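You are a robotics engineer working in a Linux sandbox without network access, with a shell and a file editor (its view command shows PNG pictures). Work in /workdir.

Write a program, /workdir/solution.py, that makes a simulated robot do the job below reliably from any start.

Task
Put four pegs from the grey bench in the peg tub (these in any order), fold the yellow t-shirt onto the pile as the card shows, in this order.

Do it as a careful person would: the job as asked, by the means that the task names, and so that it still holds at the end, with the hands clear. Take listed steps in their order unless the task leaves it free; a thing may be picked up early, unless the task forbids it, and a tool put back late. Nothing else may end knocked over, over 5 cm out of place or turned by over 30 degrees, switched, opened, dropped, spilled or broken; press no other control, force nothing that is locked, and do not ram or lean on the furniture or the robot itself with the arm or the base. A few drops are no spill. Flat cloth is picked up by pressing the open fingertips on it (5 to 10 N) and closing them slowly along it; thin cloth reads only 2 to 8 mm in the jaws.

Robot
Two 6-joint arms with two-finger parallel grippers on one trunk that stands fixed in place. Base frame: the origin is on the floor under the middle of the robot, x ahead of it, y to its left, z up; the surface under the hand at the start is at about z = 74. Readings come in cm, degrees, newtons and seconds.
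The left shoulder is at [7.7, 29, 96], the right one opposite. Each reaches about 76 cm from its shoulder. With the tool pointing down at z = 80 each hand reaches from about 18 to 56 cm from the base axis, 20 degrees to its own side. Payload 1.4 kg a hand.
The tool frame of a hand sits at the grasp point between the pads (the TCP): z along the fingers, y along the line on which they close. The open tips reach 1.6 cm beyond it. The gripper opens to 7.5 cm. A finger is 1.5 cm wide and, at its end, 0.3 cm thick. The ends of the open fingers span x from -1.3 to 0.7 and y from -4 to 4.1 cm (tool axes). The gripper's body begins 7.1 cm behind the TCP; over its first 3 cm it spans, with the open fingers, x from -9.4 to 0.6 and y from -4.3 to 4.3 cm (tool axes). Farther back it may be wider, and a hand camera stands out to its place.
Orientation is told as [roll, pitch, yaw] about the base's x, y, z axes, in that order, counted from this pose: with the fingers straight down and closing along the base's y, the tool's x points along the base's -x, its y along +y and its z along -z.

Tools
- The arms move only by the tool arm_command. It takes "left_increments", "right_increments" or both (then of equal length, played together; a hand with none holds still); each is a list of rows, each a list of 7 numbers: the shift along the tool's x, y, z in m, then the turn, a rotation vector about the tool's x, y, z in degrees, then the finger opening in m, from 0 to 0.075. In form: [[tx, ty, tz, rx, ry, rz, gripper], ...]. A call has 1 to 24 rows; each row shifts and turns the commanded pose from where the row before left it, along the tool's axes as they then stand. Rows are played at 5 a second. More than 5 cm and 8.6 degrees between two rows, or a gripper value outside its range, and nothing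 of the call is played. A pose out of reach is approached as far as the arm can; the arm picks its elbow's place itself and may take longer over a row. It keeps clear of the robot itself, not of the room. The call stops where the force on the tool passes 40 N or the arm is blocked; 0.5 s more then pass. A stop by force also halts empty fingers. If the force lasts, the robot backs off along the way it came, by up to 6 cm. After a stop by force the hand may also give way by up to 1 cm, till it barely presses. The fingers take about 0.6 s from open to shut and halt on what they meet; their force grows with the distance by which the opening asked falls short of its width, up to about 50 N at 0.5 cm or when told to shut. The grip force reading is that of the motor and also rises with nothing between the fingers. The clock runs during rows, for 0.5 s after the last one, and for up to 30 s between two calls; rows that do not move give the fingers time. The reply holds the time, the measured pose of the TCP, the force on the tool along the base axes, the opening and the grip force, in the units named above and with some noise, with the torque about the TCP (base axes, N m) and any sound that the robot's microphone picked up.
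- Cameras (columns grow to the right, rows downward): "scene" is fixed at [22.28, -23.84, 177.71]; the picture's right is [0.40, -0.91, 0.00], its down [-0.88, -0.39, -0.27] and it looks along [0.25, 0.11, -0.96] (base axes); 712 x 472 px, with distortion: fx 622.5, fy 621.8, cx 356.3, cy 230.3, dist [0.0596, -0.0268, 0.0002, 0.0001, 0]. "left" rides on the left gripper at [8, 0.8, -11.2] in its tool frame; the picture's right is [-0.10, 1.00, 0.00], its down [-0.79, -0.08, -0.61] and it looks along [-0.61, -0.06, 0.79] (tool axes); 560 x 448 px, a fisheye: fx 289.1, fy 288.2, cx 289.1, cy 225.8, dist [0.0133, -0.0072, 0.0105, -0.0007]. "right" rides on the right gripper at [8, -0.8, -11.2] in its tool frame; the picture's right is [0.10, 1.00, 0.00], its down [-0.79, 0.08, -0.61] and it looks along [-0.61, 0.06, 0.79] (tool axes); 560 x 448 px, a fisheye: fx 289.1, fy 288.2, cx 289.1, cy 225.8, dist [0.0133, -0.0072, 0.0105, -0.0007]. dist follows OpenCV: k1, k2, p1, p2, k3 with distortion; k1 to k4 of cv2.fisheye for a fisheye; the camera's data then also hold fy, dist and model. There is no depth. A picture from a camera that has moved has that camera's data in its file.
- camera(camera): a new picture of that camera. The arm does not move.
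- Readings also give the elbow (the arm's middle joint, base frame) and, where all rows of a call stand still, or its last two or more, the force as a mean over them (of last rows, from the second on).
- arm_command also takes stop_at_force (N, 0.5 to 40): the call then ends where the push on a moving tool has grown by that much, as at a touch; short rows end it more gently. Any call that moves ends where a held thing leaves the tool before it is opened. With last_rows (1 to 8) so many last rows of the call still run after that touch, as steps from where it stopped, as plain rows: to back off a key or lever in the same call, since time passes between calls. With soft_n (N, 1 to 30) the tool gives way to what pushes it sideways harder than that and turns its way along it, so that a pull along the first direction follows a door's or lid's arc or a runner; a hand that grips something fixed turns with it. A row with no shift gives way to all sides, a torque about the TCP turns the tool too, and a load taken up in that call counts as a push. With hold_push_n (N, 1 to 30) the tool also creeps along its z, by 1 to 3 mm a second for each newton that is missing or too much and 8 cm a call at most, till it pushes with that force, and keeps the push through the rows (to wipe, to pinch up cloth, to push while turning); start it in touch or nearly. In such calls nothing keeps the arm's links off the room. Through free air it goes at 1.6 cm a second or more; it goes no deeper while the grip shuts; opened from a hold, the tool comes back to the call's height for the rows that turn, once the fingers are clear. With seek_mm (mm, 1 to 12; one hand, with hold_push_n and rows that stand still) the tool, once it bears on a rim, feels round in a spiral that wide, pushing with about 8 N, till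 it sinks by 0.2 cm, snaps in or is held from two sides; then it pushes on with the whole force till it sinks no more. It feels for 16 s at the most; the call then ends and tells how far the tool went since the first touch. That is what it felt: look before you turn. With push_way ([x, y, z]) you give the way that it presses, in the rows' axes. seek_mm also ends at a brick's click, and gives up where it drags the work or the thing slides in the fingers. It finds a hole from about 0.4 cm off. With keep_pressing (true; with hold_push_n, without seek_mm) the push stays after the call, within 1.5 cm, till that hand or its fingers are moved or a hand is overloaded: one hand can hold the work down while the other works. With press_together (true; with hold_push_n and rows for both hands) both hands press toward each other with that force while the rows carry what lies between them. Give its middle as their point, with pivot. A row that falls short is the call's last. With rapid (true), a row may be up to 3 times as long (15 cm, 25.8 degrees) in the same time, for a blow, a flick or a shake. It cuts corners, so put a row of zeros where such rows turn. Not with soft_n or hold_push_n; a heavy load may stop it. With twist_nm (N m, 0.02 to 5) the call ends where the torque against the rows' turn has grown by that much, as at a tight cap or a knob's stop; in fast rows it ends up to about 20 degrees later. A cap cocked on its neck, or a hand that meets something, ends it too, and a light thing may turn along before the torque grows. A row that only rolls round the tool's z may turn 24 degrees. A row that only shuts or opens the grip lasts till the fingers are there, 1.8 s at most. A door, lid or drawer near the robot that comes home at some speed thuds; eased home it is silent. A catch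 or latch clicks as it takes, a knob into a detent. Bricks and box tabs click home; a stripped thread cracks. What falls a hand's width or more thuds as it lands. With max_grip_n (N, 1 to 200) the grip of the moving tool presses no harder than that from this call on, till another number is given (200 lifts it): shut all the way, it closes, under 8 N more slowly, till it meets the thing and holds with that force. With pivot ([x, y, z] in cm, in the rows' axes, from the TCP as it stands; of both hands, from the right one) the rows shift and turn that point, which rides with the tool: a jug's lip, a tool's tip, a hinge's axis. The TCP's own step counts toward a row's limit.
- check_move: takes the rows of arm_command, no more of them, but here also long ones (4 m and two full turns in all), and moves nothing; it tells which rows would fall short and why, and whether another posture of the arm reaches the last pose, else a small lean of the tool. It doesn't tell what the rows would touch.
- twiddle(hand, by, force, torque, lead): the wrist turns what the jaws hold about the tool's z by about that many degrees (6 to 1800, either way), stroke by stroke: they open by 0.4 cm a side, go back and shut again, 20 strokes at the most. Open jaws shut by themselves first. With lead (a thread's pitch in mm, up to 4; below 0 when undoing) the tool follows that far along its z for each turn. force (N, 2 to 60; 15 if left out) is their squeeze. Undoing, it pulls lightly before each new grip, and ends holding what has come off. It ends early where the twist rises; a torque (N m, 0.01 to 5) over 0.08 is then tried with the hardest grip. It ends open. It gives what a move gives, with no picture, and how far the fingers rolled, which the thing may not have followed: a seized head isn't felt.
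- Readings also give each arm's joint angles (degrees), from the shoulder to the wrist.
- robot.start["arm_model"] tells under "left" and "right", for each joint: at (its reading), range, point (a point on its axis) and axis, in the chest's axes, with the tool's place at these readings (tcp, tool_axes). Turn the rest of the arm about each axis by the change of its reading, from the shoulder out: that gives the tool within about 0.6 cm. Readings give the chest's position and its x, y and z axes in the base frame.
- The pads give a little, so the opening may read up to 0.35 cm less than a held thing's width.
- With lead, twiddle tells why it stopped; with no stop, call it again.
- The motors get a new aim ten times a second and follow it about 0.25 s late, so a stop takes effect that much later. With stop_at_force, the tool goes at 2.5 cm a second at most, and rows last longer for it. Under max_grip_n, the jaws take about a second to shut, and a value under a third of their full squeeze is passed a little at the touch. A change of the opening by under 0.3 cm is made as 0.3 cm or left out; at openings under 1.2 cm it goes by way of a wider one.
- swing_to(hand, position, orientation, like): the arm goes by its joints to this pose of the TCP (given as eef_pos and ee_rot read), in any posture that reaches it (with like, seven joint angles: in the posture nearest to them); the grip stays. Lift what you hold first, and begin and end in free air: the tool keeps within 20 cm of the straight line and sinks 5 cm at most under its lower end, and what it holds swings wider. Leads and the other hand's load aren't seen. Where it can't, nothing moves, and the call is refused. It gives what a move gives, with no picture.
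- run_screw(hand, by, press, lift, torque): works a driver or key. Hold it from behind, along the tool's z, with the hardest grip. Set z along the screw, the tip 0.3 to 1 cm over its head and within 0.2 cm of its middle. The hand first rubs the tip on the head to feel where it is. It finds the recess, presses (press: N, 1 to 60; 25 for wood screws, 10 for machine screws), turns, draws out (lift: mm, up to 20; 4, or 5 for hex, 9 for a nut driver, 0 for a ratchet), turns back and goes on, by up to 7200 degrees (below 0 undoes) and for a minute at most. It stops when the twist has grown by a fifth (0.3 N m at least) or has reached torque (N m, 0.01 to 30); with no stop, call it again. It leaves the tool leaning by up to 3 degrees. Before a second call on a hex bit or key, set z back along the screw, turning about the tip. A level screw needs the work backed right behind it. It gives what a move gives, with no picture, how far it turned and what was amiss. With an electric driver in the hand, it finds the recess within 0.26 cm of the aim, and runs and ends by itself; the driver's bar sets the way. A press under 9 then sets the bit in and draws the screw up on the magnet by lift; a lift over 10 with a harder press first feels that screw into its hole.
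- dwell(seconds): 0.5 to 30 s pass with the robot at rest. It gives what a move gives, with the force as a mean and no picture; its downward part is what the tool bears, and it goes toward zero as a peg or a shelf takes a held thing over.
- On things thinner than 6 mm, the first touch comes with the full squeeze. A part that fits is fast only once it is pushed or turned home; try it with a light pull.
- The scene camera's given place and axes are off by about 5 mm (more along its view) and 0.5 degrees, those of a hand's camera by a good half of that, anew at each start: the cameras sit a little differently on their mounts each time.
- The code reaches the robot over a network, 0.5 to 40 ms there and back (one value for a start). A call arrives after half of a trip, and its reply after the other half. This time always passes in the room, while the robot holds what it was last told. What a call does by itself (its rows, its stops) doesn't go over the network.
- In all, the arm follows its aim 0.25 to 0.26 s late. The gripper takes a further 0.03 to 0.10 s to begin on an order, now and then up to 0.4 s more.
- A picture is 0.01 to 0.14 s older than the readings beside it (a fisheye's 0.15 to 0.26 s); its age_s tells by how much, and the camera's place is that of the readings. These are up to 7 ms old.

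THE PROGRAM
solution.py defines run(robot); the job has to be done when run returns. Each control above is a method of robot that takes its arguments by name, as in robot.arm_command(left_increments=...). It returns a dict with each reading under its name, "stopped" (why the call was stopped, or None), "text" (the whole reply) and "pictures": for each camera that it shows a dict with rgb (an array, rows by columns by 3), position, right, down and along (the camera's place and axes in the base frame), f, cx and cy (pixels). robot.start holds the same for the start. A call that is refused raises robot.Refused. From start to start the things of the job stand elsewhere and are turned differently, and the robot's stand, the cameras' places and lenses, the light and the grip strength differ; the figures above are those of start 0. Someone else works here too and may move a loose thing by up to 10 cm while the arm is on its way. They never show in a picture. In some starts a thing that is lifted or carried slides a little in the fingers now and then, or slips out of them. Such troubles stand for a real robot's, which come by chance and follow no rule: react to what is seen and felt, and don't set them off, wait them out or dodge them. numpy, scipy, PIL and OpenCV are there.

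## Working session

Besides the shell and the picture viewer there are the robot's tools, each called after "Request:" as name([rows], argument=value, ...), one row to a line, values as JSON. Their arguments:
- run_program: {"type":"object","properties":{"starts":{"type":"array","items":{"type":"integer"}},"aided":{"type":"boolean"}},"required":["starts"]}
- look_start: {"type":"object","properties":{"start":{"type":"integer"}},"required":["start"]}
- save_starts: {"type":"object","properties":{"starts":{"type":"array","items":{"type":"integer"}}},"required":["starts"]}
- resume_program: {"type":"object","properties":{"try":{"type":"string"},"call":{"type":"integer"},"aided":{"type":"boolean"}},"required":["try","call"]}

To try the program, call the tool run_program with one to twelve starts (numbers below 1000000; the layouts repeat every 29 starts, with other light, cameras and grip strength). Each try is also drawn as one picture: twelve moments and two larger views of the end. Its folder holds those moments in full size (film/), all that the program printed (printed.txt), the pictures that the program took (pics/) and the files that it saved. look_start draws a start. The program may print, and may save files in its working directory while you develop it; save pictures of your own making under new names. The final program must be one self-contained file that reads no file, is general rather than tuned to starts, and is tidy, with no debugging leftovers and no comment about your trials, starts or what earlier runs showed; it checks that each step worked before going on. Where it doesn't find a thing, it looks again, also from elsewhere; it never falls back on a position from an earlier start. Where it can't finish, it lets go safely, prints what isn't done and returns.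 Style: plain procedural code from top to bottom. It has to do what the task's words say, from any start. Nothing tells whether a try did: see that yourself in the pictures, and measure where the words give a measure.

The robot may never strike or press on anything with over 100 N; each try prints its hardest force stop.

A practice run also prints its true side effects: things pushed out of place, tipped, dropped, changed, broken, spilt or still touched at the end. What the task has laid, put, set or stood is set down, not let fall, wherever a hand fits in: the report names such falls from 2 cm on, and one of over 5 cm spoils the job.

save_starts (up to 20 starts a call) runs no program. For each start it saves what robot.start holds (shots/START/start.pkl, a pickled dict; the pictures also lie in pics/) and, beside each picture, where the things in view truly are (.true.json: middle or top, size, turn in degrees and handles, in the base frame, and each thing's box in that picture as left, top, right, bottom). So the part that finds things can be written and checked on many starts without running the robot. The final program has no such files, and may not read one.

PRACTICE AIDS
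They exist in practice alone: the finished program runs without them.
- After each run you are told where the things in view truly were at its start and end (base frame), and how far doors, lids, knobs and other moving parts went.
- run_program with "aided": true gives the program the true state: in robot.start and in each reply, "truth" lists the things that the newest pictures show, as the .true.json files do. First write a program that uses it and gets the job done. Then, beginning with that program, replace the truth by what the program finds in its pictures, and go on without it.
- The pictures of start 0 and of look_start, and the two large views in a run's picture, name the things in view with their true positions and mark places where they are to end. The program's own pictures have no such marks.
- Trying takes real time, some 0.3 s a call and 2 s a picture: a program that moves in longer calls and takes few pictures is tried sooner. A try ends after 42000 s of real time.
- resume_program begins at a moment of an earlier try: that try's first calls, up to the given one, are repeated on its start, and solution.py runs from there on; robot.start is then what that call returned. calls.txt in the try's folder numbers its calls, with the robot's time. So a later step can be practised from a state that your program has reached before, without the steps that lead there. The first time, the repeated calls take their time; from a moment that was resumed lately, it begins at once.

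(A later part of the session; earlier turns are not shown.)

```bash
cd /workdir && cat src/e_cloth.py
```

```text
# ---------------------------------------------------------------- handling cloth

def see_shirt(z=BENCH + 0.4):
    """Look till the whole shirt has been seen; keep its top view and give its colours."""
    views, targets = [], [GRID[state["shirt"]].mean(0)]
    ground = (depth(state["bench"]) > -1.5) | (depth(closed(state["bench"], 15)) > 0) & (state["card"] < 5)
    for attempt in range(5):
        stands = ((110, 0, 0), (102, 0, 0), (102, 50, 0), (102, -50, 0))
        views += itertools.islice(views_of(nearest_hand(targets[-1]), targets[-1], stands), 1)
        found = []
        if views:
            colours, quality = mosaic(views, z)
            found = patches(closed(coloured(colours, "yellow") & ground & (quality > 0), 0.4), 60)
        if not found:
            views += sweep("left", (5, -40)) + sweep("right", (-50, -5, 40))
            continue
        unseen = [GRID[patch].mean(0) for patch in patches(rim_of(found[0], 0, 1.5) & ground & (quality < 0.22), 0.5)]
        unseen = [place for place in unseen if norm(place - targets).min() > 4]
        if not unseen:
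            break
        targets.append(unseen[0])
    if not found:
        raise Trouble("the shirt is not on the bench")
    printed = (depth(found[0]) > -4) & ground & (colours[..., 2] - colours[..., 0] > 0.3) & (state["obstacles"] > 2)
    state["shirt"] = opened(ndimage.binary_fill_holes(found[0] | closed(printed | found[0], 0.6)), 0.4)
    state["shirt"] = patches(state["shirt"], 0)[0]
    keep(colours)  #dev
    return colours


def corners_of(mask):
    """The convex corners of a mask: their places, the headings that lead into them, and their angles."""
    edge = ndimage.gaussian_filter1d(outline(mask), 1.5, axis=0, mode="wrap")
    before, after = (np.roll(edge, shift, 0) - edge for shift in (10, -10))
    angle = abs(wrap(heading(before) - heading(after)))
    angle[~mask[cell(edge + (before + after) / 2)]] = 180
    sharp = (angle == ndimage.minimum_filter1d(angle, 25, mode="wrap")) & (angle < 140)
    return edge[sharp], heading(before + after)[sharp], angle[sharp]


def pinch_options(hand, spot, yaw, fussy, period):
    """Costs and postures (over and on the cloth) of the pinches with level fingertips at a spot, the cheapest first.

    They close across about this yaw; with a period of 360 it also matters which finger is on which side.
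    """
    turn, lean = choices(np.arange(-180, 180, 10), np.arange(-45, 53, 3))
    axes = tool(yaw + turn, lean)
    tcp = at(spot - 1.6 * axes[:, :2, 2], BENCH + tip_drop(axes, PINCH))
    ways = np.stack([solve(hand, tcp + height * UP, axes) for height in (3.5, -PRESS)], 1)
    cost = 0.05 * abs(ways[:, 1, 5]) + 0.5 * abs(lean) + 0.5 * np.clip(35 - ways[:, 0, 2], 0, None)
    cost += fussy * abs(wrap(turn, period))
    able = np.flatnonzero((headroom(hand, ways).min(1) > -0.5) & (fussy * abs(wrap(turn, period)) < 46))
    order = able[np.argsort(cost[able])]
    return cost[order], ways[order]


def level_yaw(hand, joints):
    return heading(pose_of(hand, joints)[1][:, 1]) - 90


def plan_pinches(spots, yaws, fussy=0.3, period=180):
    """Postures of the best pinches for these hands at their spots; None if there are none."""
    options = {hand: pinch_options(hand, spots[hand], yaws[hand], fussy, period) for hand in spots}
    if not all(len(costs) for costs, _ in options.values()):
        return None
    if len(spots) == 1:
        return {hand: ways[0] for hand, (_, ways) in options.items()}
    costs = options["left"][0][:, None] + options["right"][0]
    order = np.argsort(costs, None)[:12000]
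    for some in np.array_split(order, len(order) // 600 + 1):
        ways = {hand: options[hand][1][k] for hand, k in zip(HANDS, np.unravel_index(some, costs.shape))}
        apart = gap(ways).min(1) > 3
        if apart.any():
            return {hand: ways[hand][apart.argmax()] for hand in HANDS}


def shifted(hand, joints, shift):
    """These postures with the TCP shifted, where the arm can do that."""
    tcp, axes = pose_of(hand, joints)
    moved = tilted(hand, tcp + shift, axes)
    return np.where(np.isnan(moved), joints, moved)


def seen_shift(hand, spot, z):
    """How far this hand sees the shirt's outline round a spot off from where the top view has it."""
    colours, quality = top_view(snapshot(hand), z)
    near = (norm(GRID - spot) < 9) & (depth(quality > 0.1) > 0.5)
    edge = GRID[near & (abs(depth(closed(coloured(colours, "yellow"), 0.4))) < 0.2)]
    shifts = np.stack(choices(*[np.arange(-2, 2.1, CELL)] * 2), 1)
    misfit = abs(depth(state["shirt"])[cell(edge - shifts[:, None])]).clip(0, 1.5).sum(1)
    return shifts[(misfit / max(len(edge), 30) + 0.08 * norm(shifts)).argmin()]


def approach(plans, opening, z=BENCH + 0.5):
    """Bring the hands over their pinches and let each check its place by its own camera; give the shifts found."""
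    high = {hand: shifted(hand, plans[hand][0], 6 * UP) for hand in plans}
    if len(plans) == 2 and gap(high) < 2.5:
        high = {hand: plans[hand][0] for hand in plans}
    travel(high, opening=0)
    shifts = {hand: at(seen_shift(hand, pose_of(hand, plans[hand][1])[0][:2], z), 0) for hand in plans}
    log("shifts", *shifts.values())  #dev
    for hand in plans:
        plans[hand] = shifted(hand, plans[hand], shifts[hand])
    move({hand: [plans[hand][0]] for hand in plans}, opening=opening, rest=1)
    return shifts


def press(goals, deep=PRESS):
    """Go down to these postures, and trim them till the fingertips bear on the cloth as hard as they should."""
    move({hand: [goals[hand]] for hand in goals}, step=2, rest=1)
    for _ in range(3):
        off = {hand: lag(hand)[2] - deep for hand in goals}
        log("press", *[lag(hand) for hand in goals])  #dev
        if max(map(abs, off.values())) < 0.35:
            return
        move({hand: [shifted(hand, aim_joints(hand), UP * np.clip(off[hand], -0.7, 0.7))] for hand in goals}, rest=1)


def pinch(plans, opening=PINCH):
    """Press the open fingertips on the cloth and close them, harder and again where they come up empty."""
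    empty = list(plans)
    for attempt in range(3):
        press({hand: plans[hand][1] for hand in empty}, PRESS + 0.3 * attempt)
        grip(empty, 0)
        log("shut", *[round(width(hand), 2) for hand in plans])  #dev
        empty = [hand for hand in plans if not holds(hand)]
        if not empty:
            return
        move({hand: [plans[hand][0]] for hand in empty}, opening=opening + 0.7 * (attempt + 1))
    raise Trouble("the cloth could not be pinched")


def plan_drag(hand, spot, goal, spin, surface, opening):
    """Postures that draw the level fingertips from a spot straight to a goal, turning on the way; else None."""
    shares = np.linspace(0, 1, 2 + int(norm(goal - spot) / 4))[:, None]
    yaw, sign = choices(np.arange(-180, 180, 10), (1, -1))
    lean = sign[:, None, None] * np.arange(0, 54, 3.0)
    axes = tool(yaw[:, None, None] + spin * shares, lean)
    tips = (spot + (goal - spot) * shares)[:, None]
    ways = solve(hand, at(tips - 1.6 * axes[..., :2, 2], surface + tip_drop(axes, opening) - DRAG_PRESS), axes)
    cost = abs(lean) + np.clip(35 - ways[..., 2], 0, None) + 0.05 * abs(ways[..., 5])
    cost[headroom(hand, ways) < -0.5] = np.inf
    best = cost.min(2).mean(1).argmin()
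    if np.isfinite(cost[best].min(1)).all():
        return ways[best, np.arange(len(shares)), cost[best].argmin(1)]


def drag(spot, goal, spin=0.0, surface=BENCH, opening=7.4):
    """Press the open fingertips on what lies at a spot, and draw it over the bench to a goal."""
    for hand in sorted(HANDS, key=lambda hand: max(norm(place - BASE[hand][:2]) for place in (spot, goal))):
        way = plan_drag(hand, spot, goal, spin, surface, opening)
        if way is not None:
            break
    else:
        raise Trouble("a place to press on is out of reach")
    park(OTHER[hand])
    travel({hand: shifted(hand, way[0], 5 * UP)}, opening=opening)
    press({hand: way[0]}, DRAG_PRESS)
    move({hand: shifted(hand, way[1:], aim_point(hand) - pose_of(hand, way[0])[0])}, step=2, rest=1)
    log("dragged", hand, spot, goal, spin, lag(hand))  #dev
    rise([hand], 6)


def release(hands, opening=PINCH):
    grip(hands, opening, rest=1)
    rise(hands, 6)


def let_go():
    """Lower what the hands hold onto the bench, open them and lift them clear."""
    for hand in HANDS:
        try:
            if holds(hand):
                spots = GRID[::8, ::8][state["free"][::8, ::8] > 8]
                spots = spots[np.argsort(norm(spots - aim_point(hand)[:2]))[:150]]
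                ways = postures(hand, at(spots, BENCH + 2.6), bearing(hand, spots))
                ways = ways[gap({hand: ways, OTHER[hand]: aim_joints(OTHER[hand])}) > 0]
                if len(ways):
                    move({hand: ways[:1]}, step=3.5)
                release([hand])
            elif aim_point(hand)[2] < BENCH + 8:
                release([hand], max(width(hand), 2.5))
        except Trouble:
            continue


def yaw_of(hand):
    """The yaw of a hand, as postures takes it."""
    joints = aim_joints(hand)
    tcp, axes = pose_of(hand, joints)
    facing = bearing(hand, tcp)
    tilt = np.degrees(np.arctan2(axes[:2, 2] @ unit(facing), -axes[2, 2]))
    return heading(axes[:, 1] @ tool(facing, tilt) @ DOWN) + facing - 90


def carry(paths, yaws, step=4.6, rest=0):
    """Take the hands along these lists of points, in step, turning them evenly to these yaws."""
    ways = {}
    for hand, path in paths.items():
        facing = bearing(hand, path)
        first = wrap(yaw_of(hand) - bearing(hand, aim_point(hand)))
        rolls = np.linspace(first, np.clip(wrap(yaws[hand] - facing[-1]), -105, 105), len(path) + 1)[1:]
        ways[hand] = postures(hand, path, facing + rolls)
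        for share, margin in ((1, -0.7), (0.5, -0.7), (0, -0.7), (0, -2)):
            others = postures(hand, path, facing + rolls * share, margin)
            ways[hand] = np.where(np.isnan(ways[hand]), others, ways[hand])
    both = {hand: ways.get(hand, aim_joints(hand)) for hand in HANDS}
    if gap(both).min() < -1:
        log("carry", gap(both), *[np.c_[paths[h], ways[h]] for h in paths])  #dev
        raise Trouble("the hands cannot take the cloth that way")
    move(ways, step=step, rest=rest)
    if not all(map(holds, paths)):
        raise Trouble("the cloth slipped")


def strain(hand, points):
    """How hard it is for a hand to work at these places on the bench: zero where it is easy."""
    far = norm(points - BASE[hand][:2])
    near_robot = np.clip(25 - points[..., 0], 0, None) * (abs(points[..., 1]) < 60)
    return 0.1 * np.clip(far - 56, 0, None) ** 2 + 3 * np.clip(far - 67, 0, None) + 0.3 * near_robot ** 2


def short_of(room, margin):
    return np.clip(margin - room, 0, None)


def sampled(headings, count=6000):
    """Places on the bench, spread evenly, each with one of these headings."""
    draw = np.random.default_rng(0)
    places = GRID[(state["free_of_tub"] > 1) & (norm(GRID) < 85)]
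    return places[draw.integers(len(places), size=count)], draw.choice(headings, count)


def lay_path(end, trail, run, height):
    """Points from this high and this far toward the trailing heading down to the end of a lay."""
    shares = np.linspace(1, 0, 7)
    return at(end[..., None, :] + (run * unit(trail))[..., None, :] * shares[:, None], BENCH + 2.3 + height * shares)


def best_lay(paths, cost):
    """Of the lays with these paths for the hands, the index of the cheapest that the arms can follow."""
    order = np.argsort(cost)
    for some in np.array_split(order[:1200], 8):
        ways = {hand: postures(hand, paths[hand][some], bearing(hand, paths[hand][some])) for hand in paths}
        able = np.all([~np.isnan(way).any((1, 2)) for way in ways.values()], 0)
        if len(ways) == 2:
            able &= gap(ways).min(1) > 2
        if able.any():
            return some[able.argmax()]
    raise Trouble("there is no room to lay the shirt out")


def hold_points(middles, trail, span):
    """Where the left and the right hand are, this far apart across the trailing heading, round these middles."""
    across = at(unit(90 + wrap(trail, 180)), 0)[..., None, :] * span / 2
    return {"left": middles + across, "right": middles - across}


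def lift_to(points, yaws):
    """Lift the cloth, upward first and then over, till the hands are at these points."""
    shares = np.linspace(0, 1, 7)[1:, None] ** vec(1.6, 1.6, 0.9)
    carry({hand: aim_point(hand) + (points[hand] - aim_point(hand)) * shares for hand in points}, yaws)


def stretch():
    """Draw the hands apart till the cloth between them is taut; give the span that it has."""
    for _ in range(16):
        across = aim_point("left") - aim_point("right")
        way = across / norm(across)
        held_back = (lag("right") - lag("left")) @ way
        log("span", norm(across), held_back)  #dev
        if held_back > 1.7 or norm(across) > 56:
            break
        carry({hand: (aim_point(hand) + way * side)[None] for hand, side in zip(HANDS, (1.5, -1.5))},
              {hand: yaw_of(hand) for hand in HANDS}, rest=1)
    return norm(across) - held_back - 0.5


# ---------------------------------------------------------------- spreading the shirt

def lay_by_one(corner, inward):
    """Hang the shirt from one corner and lay it down as a strip that both hands can reach."""
    spot = corner + 2.5 * unit(inward)
    park("left")
    plans = {hand: plan_pinch(hand, spot, inward, fussy=0.2) for hand in HANDS}
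    hand = min(HANDS, key=lambda hand: plans[hand][0])
    if np.isinf(plans[hand][0]):
        log("corner", spot, state["card"][cell(spot)])  #dev
        raise Trouble("that corner is out of reach")
    end, trail = sampled(np.arange(-180, 180, 5.0))
    strip = placed(np.stack(choices(np.linspace(0, 48, 7), (-5, 5)), 1), end, trail)
    tips = strip[:, 0], strip[:, -1]
    cost = short_of(state["free"][cell(strip)], 5).sum(1) + 0.03 * abs(wrap(trail - 90, 180))
    cost += np.minimum(strain("left", tips[0]) + strain("right", tips[1]), strain("right", tips[0]) + strain("left", tips[1]))
    cost -= 0.05 * np.minimum(state["free"][cell(strip)].min(1), 15)
    paths = lay_path(end, trail, 52, 53)
    best = best_lay({hand: paths}, cost)
    log("lay one", hand, spot, end[best], trail[best], cost[best])  #dev
    park(OTHER[hand])
    pinch({hand: plans[hand][1]})
    lift_to({hand: paths[best, 0]}, {hand: bearing(hand, paths[best, 0])})
    carry({hand: paths[best, 1:]}, {hand: bearing(hand, end[best])})
    release([hand])
    state["shirt"] = norm(GRID - strip[best].mean(0)) < 5
    return end[best][None]


def plan_lay(span):
    """Paths for both hands that lay out what hangs between them, with all of it left within reach."""
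    end, trail = sampled(np.r_[-60:61:5.0, 120:241:5.0])
    sheet = np.stack(choices(np.linspace(0, 35, 5), np.linspace(-1, 1, 5)), 1)
    sheet[:, 1] *= np.interp(sheet[:, 0], (0, 35), (span / 2 + 2, 17))
    sheet = placed(sheet, end, trail)
    cost = short_of(state["free"][cell(sheet)], 3.5).sum(1) + 0.02 * abs(wrap(trail, 180))
    for middles, width_there in ((end, span), (end + 33 * unit(trail), 24)):
        for hand, points in hold_points(at(middles, 0)[:, None], trail, width_there).items():
            cost += strain(hand, points[:, 0, :2])
    paths = hold_points(lay_path(end, trail, 38, 39), trail, span)
    best = best_lay(paths, cost)
    log("lay two", span, end[best], trail[best], cost[best])  #dev
    return {hand: paths[hand][best] for hand in HANDS}, trail[best]


def plan_pair(spots, yaws):
    """Pinches for the left and the right hand at these two places, in that order; None if they cannot be made."""
    plans = {hand: plan_pinch(hand, spot, yaw, fussy=0.3) for hand, spot, yaw in zip(HANDS, spots, yaws)}
    ways = {hand: plans[hand][1] for hand in HANDS}
    if all(np.isfinite(plan[0]) for plan in plans.values()) and gap(ways).min() > 1:
        return ways


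def lay_by_two(plans, span):
    """Hang the shirt from two pinches about this far apart, draw it taut and lay it out; give where they were let go."""
    paths, trail = plan_lay(max(span, 40))
    hang = hold_points((paths["left"][:1] + paths["right"][:1]) / 2, trail, span - 3)
    pinch(plans)
    yaws = dict.fromkeys(HANDS, wrap(trail, 180))
    lift_to({hand: hang[hand][0] for hand in HANDS}, yaws)
    paths, trail = plan_lay(stretch())
    carry(paths, dict.fromkeys(HANDS, wrap(trail, 180)))
    release(HANDS)
    ends = np.array([paths[hand][-1, :2] for hand in HANDS])
    state["shirt"] = norm(GRID - ends.mean(0) - 15 * unit(trail)) < 5
    return ends


def plan_spread():
    """Where to spread the shirt for folding: the middle of its hem and the heading of its collar."""
    hem, collar = sampled(np.arange(110, 251, 2.5), 30000)
    body = placed(np.stack(choices(np.linspace(0, 36, 5), (-15.5, 0, 15.5)), 1), hem, collar)
    sleeves = placed(np.array([[27, 20], [35, 23], [27, -20], [35, -23]]), hem, collar)
    neck = placed(np.array([[LENGTH, 9], [LENGTH, -9]]), hem, collar)
    cost = 3 * short_of(state["free_of_tub"][cell(np.concatenate([body, sleeves], 1))], 2).sum(1)
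    cost += 0.6 * short_of(state["free_of_tub"][cell(neck)], 1.5).sum(1) + 0.02 * abs(collar - 180)
    cost += 0.3 * short_of(state["obstacles"][cell(np.concatenate([body, sleeves], 1))], 6).sum(1)
    work = np.concatenate([sleeves, placed(np.array([[2, 0], [2, 13], [2, -13], [40, 0]]), hem, collar)], 1)
    cost += 0.5 * np.minimum(strain("left", work), strain("right", work)).sum(1)
    paths = hold_points(lay_path(hem + 1.5 * unit(collar), collar, LENGTH, LENGTH), collar, HEM_SPAN)
    cost += sum(0.3 * strain(hand, paths[hand][:, -1, :2]) + 3 * short_of(paths[hand][:, 0, 0], 19) for hand in HANDS)
    best = best_lay(paths, cost)
    log("spread at", hem[best], collar[best], cost[best])  #dev
    return hem[best], collar[best]


def find_hem():
    """The two corners of the hem and the heading from it toward the collar, if the hem lies open."""
    places, _, _ = corners_of(state["shirt"])
    inside = depth(state["shirt"])
    best = 0, None
    for first, second in itertools.permutations(places, 2):
        span, middle, collar = norm(second - first), (first + second) / 2, heading(second - first) + 90
        if BREADTH - 4.5 < span < BREADTH + 3:
            edge = np.stack(choices(0, np.linspace(-0.5, 0.5, 13) * span), 1)
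            sides = [np.stack(choices(np.arange(2, 15, 2), side * span / 2), 1) for side in (-1, 1)]
            edge, *sides = (abs(inside[cell(placed(line, middle, collar))]) for line in (edge, *sides))
            filled = inside[cell(middle + 9 * unit(collar))] > 6
            score = 4 - edge.max() - min(side.mean() for side in sides) - 0.4 * max(side.mean() for side in sides)
            if filled and score > best[0]:
                best = score, (np.array([first, second]), collar)
    log("hem", best[0])  #dev
    return best[1]


def shows_print(colours, middle, collar):
    """Whether the print shows on the chest of a shirt with its hem here."""
    along, across = ((GRID - middle) @ unit(collar + turn) for turn in (0, 90))
    chest = (along > 15) & (along < 30) & (abs(across) < 8) & (depth(state["shirt"]) > 0.3)
    return (chest & (colours[..., 2] > colours[..., 0])).sum() * CELL ** 2 > 4


def hem_spots(corners, collar):
    along = (corners[::-1] - corners) / norm(corners[1] - corners[0])
    return corners + along * (PINCH / 2 + 0.8) + 1.5 * unit(collar)


def turn_hem(plans):
    """Lay the hem down pointing away from the robot, so that the hands can change corners; give the new pinches."""
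    end, trail = sampled(np.r_[70:91:5.0, -90:-69:5.0])
    sheet = placed(np.stack(choices(np.linspace(-2, 26, 5), (-16, 0, 16)), 1), end, trail)
    across = at(unit(trail + 90), 0)[:, None] * HEM_SPAN / 2 * np.random.default_rng(1).choice((-1, 1), (len(end), 1, 1))
    middles = lay_path(end, trail, 22, LENGTH)
    paths = {"left": middles + across, "right": middles - across}
    cost = short_of(state["free"][cell(sheet)], 3).sum(1) + 0.2 * abs(across[:, 0, 1])
    cost += sum(strain(hand, path[:, -1, :2]) for hand in HANDS for path in paths.values())
    best = best_lay(paths, cost)
    log("turn hem", end[best], trail[best], across[best, 0], cost[best])  #dev
    pinch(plans)
    turn = wrap(heading(across[best, 0]) - 90)
    lift_to({hand: paths[hand][best, 0] for hand in HANDS}, dict.fromkeys(HANDS, turn))
    carry({hand: paths[hand][best, 1:] for hand in HANDS}, dict.fromkeys(HANDS, turn))
    release(HANDS)
    state["shirt"] = norm(GRID - end[best] - 5 * unit(trail[best])) < 5
    see_shirt()
    places = corners_of(state["shirt"])[0]
    corners = np.array([places[norm(places - end[best] - side * across[best, 0, :2] * 1.3).argmin()] for side in (-1, 1)])
    return plan_pair(hem_spots(corners, trail[best]), (-turn, -turn))


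def smooth_out(yaw):
    """Set both pinches down and open them outward, so that the fingertips draw the pleats flat."""
    spots = {hand: aim_point(hand)[:2] + 1.6 * pose_of(hand, aim_joints(hand))[1][:2, 2] for hand in HANDS}
    landings = plan_pinches(spots, dict.fromkeys(HANDS, yaw), fussy=2, period=360)
    if landings:
        move({hand: [shifted(hand, landings[hand][1], 0.2 * UP)] for hand in HANDS}, step=2, rest=1)
        log("smooth", *[lag(hand) for hand in HANDS])  #dev
        apart = at(2.2 * unit(heading(spots["left"] - spots["right"])), 0)
        move({hand: [shifted(hand, aim_joints(hand), side * apart)] for hand, side in zip(HANDS, (1, -1))},
             step=0.8, opening=PINCH, rest=1)
    release(HANDS)


def lay_by_hem(plans):
    """Hang the shirt from these pinches at its hem, lower it before the bench, and draw it up over the edge."""
    hem, collar = state["spread"]
    brink = np.argmin(state["bench"][cell(hem + np.arange(60.0)[:, None] * unit(collar))])
    along, height = np.array([[brink + 4, 49], [brink + 4, 38], [brink + 4, 27], [brink + 3, 17], [brink - 3, 12],
                              [brink * 0.65, 8], [brink * 0.35, 5], [1.5, 2.3]]).T
    middles = at(hem + along[:, None] * unit(collar), BENCH + height)
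    yaws = dict.fromkeys(HANDS, collar - 180)
    approach(plans, PINCH)
    pinch(plans)
    lift_to({hand: path[0] for hand, path in hold_points(middles, collar, HEM_SPAN - 3).items()}, yaws)
    span = stretch()
    log("brink", brink, span)  #dev
    carry(hold_points(middles[:4], collar, span), yaws, step=3.5)
    keep_views()  #dev
    carry(hold_points(middles[4:], collar, span), yaws, step=3)
    smooth_out(collar - 180)
    state["shirt"] = norm(GRID - hem - 20 * unit(collar)) < 5


def next_pair(held, clean):
    """Pinches at the two corners that should open the shirt further, their span, and which of them is a new one."""
    places, inward, _ = corners_of(state["shirt"])
    pairs = []
    for new, old in itertools.permutations(range(len(places)), 2):
        span = norm(places[new] - places[old])
        kept = norm(held - places[old])
        if len(held) == 2:
            score = abs((places[new] - held[0]) @ unit(heading(held[1] - held[0]) + 90)) + 0.2 * span
            score -= 2 * (kept - 4 * clean).clip(-4, None).min()
        else:
            score = span
        if span > 15:
            pairs.append((score, new, old, span))
    for _, new, old, span in sorted(pairs, reverse=True)[:6]:
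        order = sorted((new, old), key=lambda k: -places[k, 1])
        plans = plan_pair(places[order] + 2.3 * unit(inward[order]), inward[order])
        if plans:
            was_clean = clean[norm(held - places[old]).argmin()]
            return plans, span - 4, np.array([len(held) - 1.0 or 0.5 if k == new else was_clean for k in order])


def spread_shirt():
    """Open the shirt, corner by corner, till it lies flat and face down."""
    held, clean = None, None
    state["heap"] = 0
    map_things()
    for attempt in range(12):
        colours = see_shirt()
        hem = find_hem()
        try:
            if hem:
                lay_by_hem(*hem, shows_print(colours, hem[0].mean(0), hem[1]))
                colours = see_shirt()
                hem = find_hem()
                if hem and not shows_print(colours, hem[0].mean(0), hem[1]):
                    return
                held = None
                continue
            pair = None if held is None else next_pair(held, clean)
            if pair:
                held, clean = lay_by_two(*pair[:2]), pair[2]
            else:
                places, inward, angles = corners_of(state["shirt"])
                awkward = np.minimum(strain("left", places), strain("right", places))
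                k = (angles + 5 * awkward + 60 * np.random.default_rng(attempt).random(len(angles)) * (attempt > 0)).argmin()
                held, clean = lay_by_one(places[k], inward[k]), np.zeros(1)
        except Trouble as trouble:
            log("trouble", trouble)  #dev
            held = None
            let_go()
    raise Trouble("the shirt could not be spread")
```

```bash
cd /workdir && cat src/f_fold.py dev/y4.py; cat dev/fake.py dev/dry.py
```

```text
# ---------------------------------------------------------------- folding

def edges(hem, collar, stations):
    """How far the shirt reaches to either side of its middle line, at these distances from its hem."""
    across = np.arange(-30, 30, CELL)
    inside = state["shirt"][cell(placed(np.stack(choices(stations, across), 1), hem, collar))].reshape(len(across), -1)
    return np.stack([across[inside.argmax(0)], across[::-1][inside[::-1].argmax(0)]]) * inside.any(0)


def ends(hem, collar, places):
    """Where the shirt begins and ends along its length, at these distances from its middle line."""
    return edges(hem + 20 * unit(collar), collar + 90, places)[::-1] * -1 + 20


def middle_line(hem, collar, halves):
    """The middle of the hem and the heading of the collar, measured from the sides that are {side: this far out}."""
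    stations = np.arange(8, 24.0 if min(halves.values()) > 12 else 34.0)
    for _ in range(2):
        sides = edges(hem, collar, stations)
        middles = np.mean([sides[int(side > 0)] - side * half for side, half in halves.items()], 0)
        slope, offset = np.polyfit(stations, middles, 1)
        hem, collar = hem + offset * unit(collar + 90), collar + np.degrees(np.arctan(slope))
    return hem + np.median(ends(hem, collar, np.arange(-5, 6.0))[0]) * unit(collar), collar


def arc(shift, height, landing):
    """Shifts along an arc of this height that ends this far above the bench."""
    shares = np.linspace(0, 1, 13)[1:]
    return at(shift * (1 - np.cos(np.pi * shares))[:, None] / 2, height * np.sin(np.pi * shares) ** 1.3 + landing * shares)


def take_cloth(spots, paths, yaws, spins):
    """Pinch the cloth at these spots, take it through these shifts while the hands spin, and let it go."""
    plans = plan_pinches(spots, yaws, fussy=1)
    landings = plans and plan_pinches({hand: spots[hand] + paths[hand][-1, :2] for hand in spots},
                                      {hand: level_yaw(hand, plans[hand][1]) + spins[hand] for hand in spots}, 1.5, 360)
    if not landings:
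        raise Trouble("a fold is out of reach")
    for splay in (0, 6, 12, 18, 24):
        ways = {}
        for hand, path in paths.items():
            both = np.array([plans[hand][1], landings[hand][1]])
            first, last = pose_of(hand, both)[0]
            shares = np.linspace(0, 1, len(path) + 1)[1:]
            points = first + path + (last - first - at(path[-1, :2], 0)) * shares[:, None] + PRESS * UP
            away = heading(spots[hand] - spots.get(OTHER[hand], 0))
            apart = turned(at(unit(away + 90), 0) * splay * np.sin(np.pi * shares[:, None]).clip(0, 0.6) / 0.6)
            ways[hand] = tilted(hand, points, apart @ pose_of(hand, between(both, shares))[1])
        if gap({hand: ways.get(hand, aim_joints(hand)) for hand in HANDS}).min() > 2.2:
            break
    else:
        raise Trouble("a fold is out of reach")
    log("fold", splay, *[plans[h][1] for h in spots], *[landings[h][1] for h in spots], *[level_yaw(h, w[h][1]) for w in (plans, landings) for h in spots])  #dev
    shifts = approach(plans, PINCH)
    pinch(plans)
    move({hand: shifted(hand, ways[hand], shifts[hand]) for hand in ways}, step=3, rest=1)
    log("landed", *[lag(h) for h in spots], *[width(h) for h in spots])  #dev
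    release(spots)


def take_by_one(spot, path, yaw):
    """The same with whichever hand has it easier."""
    hand = min(HANDS, key=lambda hand: sum(pinch_options(hand, place, yaw, 1, 180)[0].min(initial=999)
                                           for place in (spot, spot + path[-1, :2])))
    log("take", hand, spot, path[-1])  #dev
    park(OTHER[hand])
    take_cloth({hand: spot}, {hand: path}, {hand: yaw}, {hand: 0})


def reach_of(hem, collar, side, stations):
    return abs(edges(hem, collar, stations)[int(side > 0)])


def fold_edge(hem, collar, side, station, line):
    """Take the shirt's side, at this distance from the hem, over a fold this far from the middle line."""
    outer = reach_of(hem, collar, side, station + vec(0, 1, 2)).mean()
    flap = max(outer, BREADTH / 2) - 1.1 - PINCH / 2 - line
    spot, goal = placed(np.array([[station, side * (outer - 1.1)], [station, side * (line - flap + SLACK)]]), hem, collar)
    take_by_one(spot, arc(goal - spot, 0.8 * flap, 0.4), collar)


def fold_hem(hem, collar):
    """Fold the hem up to the collar, by its corners, with the hands turning as the corners do."""
    sides = edges(hem, collar, np.arange(1.5, 4)).mean(1) + (1.4, -1.4)
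    spots = placed(np.stack([ends(hem, collar, sides)[0].clip(-1.5, 2) + 1.4, sides], 1), hem, collar)
    log("hem fold", sides, spots)  #dev
    take_cloth(dict(zip(HANDS, spots)), dict.fromkeys(HANDS, arc((LENGTH - 8) * unit(collar), 16, 1.5)),
               dict(zip(HANDS, (collar + 135, collar - 135))), dict(zip(HANDS, (-70, 70))))


def slide_pile(goal, angle):
    """Draw the pile over the bench till it stands at this place, its collars toward this heading."""
    for _ in range(6):
        middle = state["pile"][:2]
        shift, spin = goal - middle, wrap(angle - state["pile"][2])
        if norm(shift) < 2 and abs(spin) < 6:
            return
        shift *= min(1.1, 14 / norm(shift))
        drag(middle, middle + shift, np.clip(1.2 * spin, -30, 30), state["pile_top"])
        state["pile"] = seek(nearest_hand(middle + shift), find_pile, middle + shift, "the pile")
        tell("slid")  #dev
        map_things()
    raise Trouble("the pile could not be drawn to its place")


def plan_turn(fold, collar, pile):
    """Postures for both hands: over the shirt's fold, on it, up to a pile's far edge, and down onto that pile."""
    middle, angle, length = pile[:2], pile[2], pile[3]
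    inward, height = np.array([[-3, 23], [-3, 16.5], [3, 11.5], [9, 7], [15, 2.6], [length - 3, 1.2]]).T
    lay = at(middle + (length / 2 - inward[:, None]) * unit(angle), state["pile_top"] + height)
    back, height = np.array([[1.1, 4], [1.1, 0.3 - PRESS], [2, 6], [4, 13], [6, 20], [7, lay[0, 2] - BENCH]]).T
    lift = at(fold + back[:, None] * unit(collar), BENCH + height)
    path = np.concatenate([lift, np.linspace(lift[-1], lay[0], 5)[1:], lay[1:]])
    spin, tilt = (np.interp(np.arange(len(path)), (5, 9, 13), values)[:, None]
                  for values in (vec(0, 1, 1) * wrap(angle - collar + 180), (0, 25, 45)))
    flip, lean = choices((90, -90), np.arange(0, 46, 4))
    ways, costs = {}, {}
    for hand, side in zip(HANDS, (-1, 1)):
        axes = tool(collar + flip, lean, collar - 90 * side)[:, None]
        axes = turned(UP * spin) @ turned(at(unit(collar + 90), 0) * tilt) @ axes
        tips = path[:, :2] + 6.5 * side * unit(collar + 90 + spin[:, 0])
        tcp = at(tips - 1.6 * axes[..., :2, 2], path[:, 2] + tip_drop(axes, 0))
        ways[hand] = np.concatenate([solve(hand, tcp[:, :2], axes[:, :2]), tilted(hand, tcp[:, 2:], axes[:, 2:])], 1)
        costs[hand] = np.where(headroom(hand, ways[hand]).min(1) > -0.5, lean ** 2, np.inf)
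    apart = gap({"left": ways["left"][:, None], "right": ways["right"]}).min(-1)
    cost = np.where(apart > 2.8, costs["left"][:, None] + costs["right"], np.inf)
    if np.isfinite(cost).any():
        best = {hand: ways[hand][k] for hand, k in zip(HANDS, np.unravel_index(cost.argmin(), cost.shape))}
        return [{hand: best[hand][part] for hand in HANDS} for part in (slice(2), slice(2, 10), slice(10, None))]


def put_on_pile(fold, collar):
    """Hang the folded shirt from the corners of its fold and lay it on the pile, which turns it over."""
    planned = plan_turn(fold, collar, state["pile"])
    if not planned:
        raise Trouble("the folded shirt cannot be brought to the pile")
    plans, over, down = planned
    approach(plans, 4, BENCH + 1)
    log("turn", *[plans[h][1] for h in HANDS], gap(over), gap(down), *[headroom(h, down[h]) for h in HANDS])  #dev
    pinch(plans, 4)
    move(over, step=3, rest=3)
    keep_views()  #dev
    move(down, step=2.2, rest=1)
    log("laid", *[lag(h) for h in HANDS], *[width(h) for h in HANDS])  #dev
    keep_views()  #dev
    grip(HANDS, 2.2, rest=1)
    move({hand: [shifted(hand, aim_joints(hand), at(-4 * unit(state["pile"][2]), 2.5))] for hand in HANDS}, step=2)
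    rise(HANDS, 6)


def tell(tag):
    log(tag, *[(n[7:11], np.round(t['centre'], 1).tolist(), t.get('yaw'), t.get('top_z'), t.get('corners')) for n in ('folded green t-shirt', 'folded blue t-shirt', 'yellow t-shirt') for t in true(n)])


def on_top():
    state["shirt"] = norm(GRID - state["pile"][:2]) < 5
    see_shirt(state["pile_top"] + 1.5); tell('on pile')
    log('box', *box_of(state["shirt"]), state["pile"])


def run(robot):
    restore(robot, '/workdir/runs/016_start12/ck_pegs.pkl')
    try:
        state["shirt"] = norm(GRID - (45, 8)) < 5
        see_shirt()
        hem, collar = middle_line(vec(66, 8), 180, {1: 15.3, -1: 15.3}); log('line', hem, collar)
        state["spread"] = vec(66, 2), 180
        sides = edges(hem, collar, np.arange(1.5, 4)).mean(1) + (2.2, -2.2)
        spots = placed(np.stack([vec(1.3, 1.3), sides], 1), hem, collar)
        lay_by_hem(plan_pinches(dict(zip(HANDS, spots)), dict.fromkeys(HANDS, collar), fussy=1))
        see_shirt()
        hem, collar = middle_line(*state["spread"], {1: 15.3, -1: 15.3}); log('line', hem, collar)
        log('edges', edges(hem, collar, np.arange(2, 40, 6.)))
        for side, station, line, halves in ((1, 2.5, 8, {1: 15.3, -1: 15.3}), (1, 32, 8.2, {-1: 15.3}), (-1, 2.5, 8, {1: 9.2}), (-1, 32, 8.2, {1: 9.2})):
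            hem, collar = middle_line(hem, collar, halves); log('line', hem, collar)
            fold_edge(hem, collar, side, station, line)
            see_shirt(); log('edges', edges(hem, collar, np.arange(2, 40, 6.)))
        checkpoint('sides')
        hem, collar = middle_line(hem, collar, {1: 9.2, -1: 9.2}); log('line', hem, collar)
        fold_hem(hem, collar)
        see_shirt(BENCH + 1); log('edges', edges(hem, collar, np.arange(22, 44, 3.)), ends(hem, collar, np.arange(-8, 9, 4.))); tell('packet')
        fold = placed(np.array([[np.median(ends(hem, collar, np.arange(-6, 7.))[0]), np.median(edges(hem, collar, np.arange(25, 30.)).mean(0))]]), hem, collar)[0]
        fold = vec(43, 2) if fold[0] > 55 else fold
        slide_pile(vec(49, -27), 0); tell('docked')
        checkpoint('hem')
        put_on_pile(fold, collar)
        on_top()
        checkpoint('pile')
        keep_views()
        for st in ((84, 0, 40), (84, 0, 55), (88, 60, 40)):
            list(views_of("right", state["pile"][:2], (st,)))
        list(views_of("left", state["pile"][:2], ((84, 0, 55),)))
        middle = state["pile"][:2]
        drag(middle, middle + (1, -12), 0, state["pile_top"] + 1.2)
        state["pile"] = state["pile"] + (1, -11, 0, 0, 0)
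        on_top()
    except Exception:
        log(traceback.format_exc())
    pickle.dump(state.get("views"), open("views.pkl", "wb"))
"""Dry run of solution.py against a kinematic stand-in with a painted bench, to catch coding errors."""
import sys,os,pickle,importlib.util,numpy as np,cv2
sys.path.insert(0,'/workdir/dev')
import util
from scipy.spatial.transform import Rotation as Rot
spec=importlib.util.spec_from_file_location('sol','/workdir/solution.py'); S=importlib.util.module_from_spec(spec); spec.loader.exec_module(S)
D=np.diag([-1.,1,-1]); G=S.GRID
HALF=[(0,15.5),(27,15.5),(26,19),(34,24),(41,15.5),(44,5),(42,0)]; TEE=np.array(HALF+[(a,-b) for a,b in HALF[-2::-1]],float)
def poly(im,P,col):
    r,c=S.cell(P); cv2.fillPoly(im,[np.stack([c,r],1)],col)
def rect(a,b): return np.array([[a,b],[a,-b],[-a,-b],[-a,b]])/2
class Fake:
    class Refused(Exception): pass
    def __init__(s,i):
        s.start=pickle.load(open(f'/workdir/shots/{i}/start.pkl','rb')); T=util.truth(i); s.start['truth']=T; s.r=dict(s.start); s.t=0
        s.P={h:[np.array(s.r[h+'_eef_pos']),Rot.from_euler('xyz',s.r[h+'_ee_rot'],degrees=True).as_matrix()@D] for h in S.HANDS}
        s.mount={h:((s.start['pictures'][h]['position']-p)@R,R.T@S.frame_of(s.start['pictures'][h])) for h,(p,R) in s.P.items()}
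        s.bench,s.card,s.pile,c=pickle.load(open(f'/workdir/tmp/map{i}.pkl','rb'))
        s.pegs=[[np.array(t['centre'][:2]),t['yaw']] for t in T if t['name']=='peg']; s.tub=np.array([t for t in T if t['name']=='peg tub'][0]['centre'][:2])
        s.shirt=S.placed(np.array([[10,2],[4,10],[-8,8],[-10,-5],[2,-11.]]),c,0); s.held={}; s.n=0; s.print=None
        p=s.start['pictures']['left']; u,v=np.meshgrid(np.arange(560),np.arange(448)); s.rays={}
        for h in S.HANDS:
            p=s.start['pictures'][h]; a=(u-p['cx'])/p['f']; b=(v-p['cy'])/p['fy']; d=np.hypot(a,b)+1e-9; t=d.copy()
            for _ in range(4): t=d/np.polyval([*p['dist'][::-1],1],t*t)
            s.rays[h]=np.stack([np.sin(t)*a/d,np.sin(t)*b/d,np.cos(t)],-1)
    def reply(s):
        for h,(p,R) in s.P.items():
            q=p.copy(); q[2]=max(q[2],(77.5 if S.norm(p[:2]-s.pile[0])<10 else 74)+S.tip_drop(R,3.5))
            if len(s.held)==2:
                d=p-s.P[S.OTHER[h]][0]; q-=d/S.norm(d)*max(0,S.norm(d)-s.span)*0.4
            s.r[h+'_eef_pos']=list(map(float,q.round(2))); s.r[h+'_ee_rot']=list(map(float,Rot.from_matrix(R@D).as_euler('xyz',degrees=True)))
        s.r['time']=round(s.t,1); s.r['text']=''; s.r['stopped']=None; return dict(s.r)
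    def arm_command(s,**k):
        let=[]
        for h in S.HANDS:
            rows=k.get(h+'_increments')
            if rows is None: continue
            assert 1<=len(rows)<=24; m=3 if k.get('rapid') else 1
            for r in rows:
                assert np.linalg.norm(r[:3])<=0.05*m and np.linalg.norm(r[3:6])<=8.6*m and 0<=r[6]<=0.075,r
                p,R=s.P[h]; s.P[h]=[p+R@np.array(r[:3])*100,R@Rot.from_rotvec(r[3:6],degrees=True).as_matrix()]
                q,Q=s.P[h]
                if max(p[2],q[2])<80.5 and S.norm(p[:2]-s.pile[0])<6 and r[6]>0.07:
                    s.pile=[s.pile[0]+0.9*(q-p)[:2],s.pile[1]+0.8*S.wrap(S.heading(Q[:,1])-S.heading(R[:,1]))]
            p=s.P[h][0]; n=len(rows)
            if r[6]==0 and h not in s.held and p[2]<78.5 and s.r[h+'_width']>0:
                near=[k for k,g in enumerate(s.pegs) if S.norm(g[0]-p[:2])<3]
                if near: s.pegs.pop(near[0]); s.held[h]=('peg',1.6)
                elif S.norm(s.tub-p[:2])<7: s.held[h]=('tub',.3,s.tub-p[:2])
                else: s.held[h]=('cloth',.3); s.span=25 if s.n>=3 else 44
            if r[6]>0 and h in s.held:
                what=s.held.pop(h)
                if what[0]=='tub': s.tub=p[:2]+what[2]
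                if what[0]=='cloth': let.append(p[:2])
            s.r[h+'_width']=s.held[h][1] if h in s.held else r[6]*100
            if len(rows)>5: s.way=s.P[h][0][:2]-s.last if hasattr(s,'last') else np.array([1.,0]); s.last=s.P[h][0][:2]
        if let and s.n<9:
            s.n+=1; m=np.mean(let,0); a=S.heading(-s.way); s.print=None
            if len(let)==2: a=S.heading(let[0]-let[1])+90; a+=180*(S.unit(a)@s.way>0)
            s.shirt=S.placed({1:np.array([[-2,0],[20,6],[46,0],[20,-6.]]),2:np.array([[-2,23],[30,5],[-2,-23.]]),3:np.array([[-2,23],[4,15.5],[34,15.5],[34,-15.5],[4,-15.5],[-2,-23.]])}.get(s.n,TEE-(1.5,0)),m,a)
            if s.n==3 and int(sys.argv[1])%2: s.print=S.placed(rect(3,10)+(11,0),m,a)
            if s.n>3 and abs(S.unit(a)[0])<.5: s.shirt=S.placed(rect(22,31)+(9.5,0),m,a)
        s.t+=n*0.2+0.5; return s.reply()
    def camera(s,camera):
        h=camera.replace('scene','left'); p,R=s.P[h]; pos=p+R@s.mount[h][0]; F=R@s.mount[h][1]; w=s.rays[h]@F.T; out=None
        for z in (74,75,76.2,77.5):
            im=np.zeros(G.shape[:2]+(3,),np.uint8)
            if z==74:
                im[:]=(130,105,90); im[s.bench]=125; im[s.card>0]=215; poly(im,s.shirt,(190,150,50))
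                if s.print is not None: poly(im,s.print,(70,90,150))
            if z==75:
                for c,a in s.pegs: poly(im,S.placed(rect(7.4,1.6),c,a),(190,155,120))
            if z==76.2: im[S.norm(G-s.tub)<5.6]=(160,35,30)
            if z==77.5: poly(im,S.placed(rect(22,18),*s.pile[:2]),(60,115,90)); poly(im,S.placed(rect(6,6)-(4,0),*s.pile[:2]),(200,200,200))
            P=pos+w*((z-pos[2])/np.minimum(w[...,2],-1e-3))[...,None]
            v=cv2.remap(im,((75-P[...,1])*4).astype(np.float32),((100-P[...,0])*4).astype(np.float32),cv2.INTER_NEAREST)
            out=v if out is None else np.where(v.any(-1)[...,None],v,out)
        return {'pictures':{h:dict(s.start['pictures'][h],rgb=out,position=pos,right=F[:,0],down=F[:,1],along=F[:,2])},'truth':s.start['truth']}
    def dwell(s,seconds): s.t+=seconds; return s.reply()
if __name__=='__main__':
    i=sys.argv[1]; os.makedirs(f'/workdir/tmp/f{i}',exist_ok=True); os.chdir(f'/workdir/tmp/f{i}'); open('log.txt','w')
    f=Fake(int(i)); S.run(f); print(i,round(f.t))
"""dry run of a resume experiment on the kinematic stand-in, flat shirt at the usual place"""
import sys; sys.argv=[sys.argv[0],'12']
from fake import *
os.makedirs('/workdir/tmp/dry',exist_ok=True); os.chdir('/workdir/tmp/dry'); open('log.txt','w')
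f=Fake(12); f.n=9; f.pegs=[]; f.tub=np.array([64.4,28.8]); f.shirt=S.placed(TEE,np.array([66,9.]),179); S.run(f); print(round(f.t))
```

```bash
cd /workdir && ls runs | tr '\n' ' ' | tail -c 900; for s in 1 5 9; do echo "== $s"; grep -v "press\|span\|shut" runs/016_start$s/log.txt | head -32 | cut -c1-260; done
```

```text
tart15 007_start18 007_start2 007_start24 007_start25 007_start26 007_start6 007_start8 008_start0 008_start10 008_start12 008_start13 008_start14 008_start15 008_start18 008_start2 008_start24 008_start25 008_start26 008_start8 010_start0 010_start1 010_start12 010_start16 010_start2 010_start21 010_start27 010_start28 010_start3 010_start4 010_start5 010_start9 011_start0 011_start1 011_start12 011_start13 011_start2 011_start21 011_start28 011_start3 011_start4 011_start5 011_start6 011_start8 012_start0 012_start2 012_start21 012_start3 012_start6 012_start9 013_start6 014_start3 015_start5 016_start0 016_start1 016_start12 016_start13 016_start2 016_start21 016_start28 016_start3 016_start5 016_start6 016_start8 016_start9 017_start0 017_start1 017_start2 017_start3 018_start0 018_start1 019_start12 020_start12 021_start12 022_start12 023_start12 024_start12 025_start12 026_start12 == 1
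182:160/192 calibrated 18 0.2 [0.0,0.0,0.0,0.0,0.0,0.0,0.0,0.0,0.0,-0.8,0.8,-0.5,0.5,-2.4,-2.4,-0.5,0.2,0.0] [44.0,-70.4,77.4]
182:160/200 pile [48.3,-72.9] 157.8 21.6 17.8
182:160/201 pile [48.5,-72.9] 155.6 21.3 18.1
182:160/202 pile [48.4,-73.0] 156.4 21.5 18.0
182:160/203 pile [48.2,-72.9] 157.8 21.7 17.7
182:160/203 pile [48.4,-73.0] 158.2 21.6 17.8
182:160/204 pile [48.5,-72.9] 158.2 21.4 17.9
182:160/204 pile [47.9,-72.9] 157.6 20.9 18.1
189:178/219 tub [53.2,-12.9] pile [48.4,-72.9,-22.2,21.5,17.9] 77.4
189:178/238 pegs 0 [68.0,-7.9]
192:184/243 peg right [67.9,-7.8] 124.1 66.2 [[68.5, -7.5, 74.8]]
195:188/247 took 0.0 [0.1,-0.1,0.2]
195:188/247 trouble a peg was missed
259:250/303 pegs 0 [68.7,-6.4]
268:258/311 peg right [69.2,-6.6] 132.9 68.8 [[69.8, -6.4, 74.8]]
271:262/314 took 1.5 [-0.0,0.0,0.2]
275:266/318 tub [53.2,-12.9] 1.5 [[52.6, -13.1, 76.3]]
277:270/322 drop [0.5,0.4,1.0]
347:338/384 pegs 1
393:392/429 pegs 1
457:458/490 pegs 1
521:520/548 pegs 1
591:590/613 Traceback (most recent call last):
  File "solution.py", line 1392, in run
    stow_pegs(views)
    ~~~~~~~~~^^^^^^^
  File "solution.py", line 861, in stow_pegs
    raise Trouble("not all four pegs are in the tub")
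<run_path>.Trouble: not all four pegs are in the tub

591:590/613 creep 0.1 0.1 0.1 0.1 0.1 0.1 0.1 0.1 0.0 0.1 0.1 0.1 0.1 0.0 0.0 0.0 0.0 0.2 0.0 0.0 0.0 0.0 0.0 0.0 0.1 0.0 0.1 0.1 0.1 0.1 0.1 0.1 0.1 0.1 0.1 0.1 0.1 0.1 0.0 0.1 0.1 0.1 0.1 0.1 0.1 0.1 0.1 0.1 0.1 0.1 0.1 0.1 0.1 0.1 0.1 0.1 0.1 0.1 0.1 0.2 0.
== 5
204:176/239 calibrated 28 0.2 [-0.9,1.2,-0.8,0.1,-1.1,2.3,-0.5,0.1,0.0,-0.5,0.8,-0.3,2.2,1.1,0.2,0.6,0.1,0.0] [42.8,-57.4,77.6]
204:176/246 pile [47.4,-59.3] 165.5 21.3 17.6
204:176/246 pile [47.6,-59.5] 164.6 21.1 17.6
204:176/247 pile [47.4,-59.6] 164.5 21.3 17.9
204:176/247 pile [47.0,-59.1] 166.0 21.0 17.5
204:176/247 pile [47.7,-59.3] 166.0 21.5 17.5
204:176/248 pile [47.7,-59.3] 163.6 21.3 17.8
204:176/249 pile [47.2,-59.3] 165.4 20.7 17.7
208:197/261 tub [67.0,1.2] pile [47.4,-59.3,-14.6,21.3,17.6] 77.6
208:197/266 pegs 0 [52.7,9.1] [49.6,2.1] [37.9,-0.4] [44.2,17.0]
213:204/272 peg left [52.7,9.6] 134.7 33.9 [[53.2, 9.8, 74.8]]
216:208/275 took 1.5 [-0.0,0.1,0.0]
220:212/280 tub [67.1,1.2] 1.5 [[67.0, 2.3, 76.3]]
222:215/283 drop [-0.1,0.1,0.2]
227:221/288 peg left [49.5,2.4] -164.8 21.4 [[50.0, 2.7, 74.8]]
230:225/291 took 1.5 [-0.1,-0.0,0.1]
234:229/296 tub [67.4,1.0] 1.5 [[67.3, 2.3, 76.3]]
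236:232/300 drop [0.9,-0.7,1.6]
238:235/304 drop [0.3,-0.1,0.6]
243:241/309 peg left [37.8,-0.2] 161.2 23.6 [[38.4, 0.0, 74.8]]
246:245/313 took 1.5 [-0.0,0.0,0.1]
250:250/318 tub [68.1,0.2] 1.5 [[68.3, 1.5, 76.3]]
252:253/322 trouble a peg could not be brought to the tub
258:260/330 peg left [44.4,16.9] 151.5 29.3 [[44.8, 17.2, 74.8]]
261:264/334 took 1.5 [-0.1,-0.0,-0.0]
265:268/339 tub [68.4,0.2] 1.5 [[68.3, 1.5, 76.3]]
267:272/343 drop [0.9,-0.5,1.5]
269:274/346 drop [-0.1,-0.0,0.3]
327:336/401 pegs 3 [39.8,1.2]
330:342/406 peg left [40.2,1.0] 137.5 30.5 [[40.6, 1.1, 74.8]]
333:346/408 took 1.5 [-0.0,0.1,0.1]
337:350/413 tub [69.8,0.6] 1.5 [[69.4, 0.9, 76.3]]
== 9
176:159/162 calibrated 23 0.3 [-0.9,-0.2,0.8,-3.5,1.7,0.2,-0.3,-0.0,-0.0,-3.6,2.1,-1.1,4.1,-2.1,2.5,-0.1,0.0,0.0] [36.4,-58.5,77.4]
176:159/164 pile [41.3,-59.2] 177.4 20.8 17.3
176:159/164 pile [41.2,-59.2] 176.2 20.3 17.1
176:159/164 pile [41.0,-59.4] 176.3 20.7 17.3
176:159/164 pile [40.8,-59.1] 175.9 20.6 17.6
176:159/164 pile [41.4,-59.2] 175.9 21.0 17.4
176:159/164 pile [40.7,-59.4] 176.6 19.7 17.1
179:177/176 tub [34.4,-13.2] pile [41.2,-59.2,-3.8,20.7,17.3] 77.4
179:177/191 pegs 0 [51.9,9.8] [41.6,18.1] [39.2,-3.1] [30.4,-1.3]
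183:188/200 peg left [52.4,10.0] 53.6 17.9 [[52.1, 11.6, 74.8]]
186:193/204 took 1.5 [-0.0,0.0,0.1]
190:198/212 tub [35.8,-15.2] 1.5 [[34.9, -12.8, 76.3]]
192:202/216 drop [0.7,-0.9,2.6]
194:204/220 drop [0.9,-2.1,1.9]
196:207/225 drop [0.7,-0.6,1.0]
201:213/233 peg left [41.6,18.1] -169.3 6.0 [[41.0, 19.5, 74.8]]
204:217/236 took 1.5 [0.0,-0.0,0.0]
211:224/247 tub [37.4,-7.5] 1.5 [[36.1, -4.9, 77.1]]
213:227/252 drop [0.6,-1.0,1.6]
215:230/255 drop [0.9,-1.0,1.5]
217:232/259 drop [1.1,-1.0,1.5]
219:235/263 drop [0.2,0.1,0.2]
233:251/278 trouble a peg was not found
251:268/294 trouble a peg was not found
315:324/347 pegs 2 [36.7,-14.7]
318:328/351 peg right [35.6,-14.2] 122.9 15.9 [[36.6, -13.5, 74.8]]
321:334/355 took 1.5 [0.1,0.1,0.2]
331:342/367 tub [32.3,-0.1] 1.5 [[32.6, -0.6, 77.9]]
333:345/372 drop [0.2,0.4,1.1]
388:403/422 pegs 3 [40.1,-0.1]
413:432/447 peg left [41.2,-0.1] -169.0 4.2 [[41.0, 1.3, 74.8]]
416:437/452 took 1.5 [-0.0,-0.1,0.3]
```

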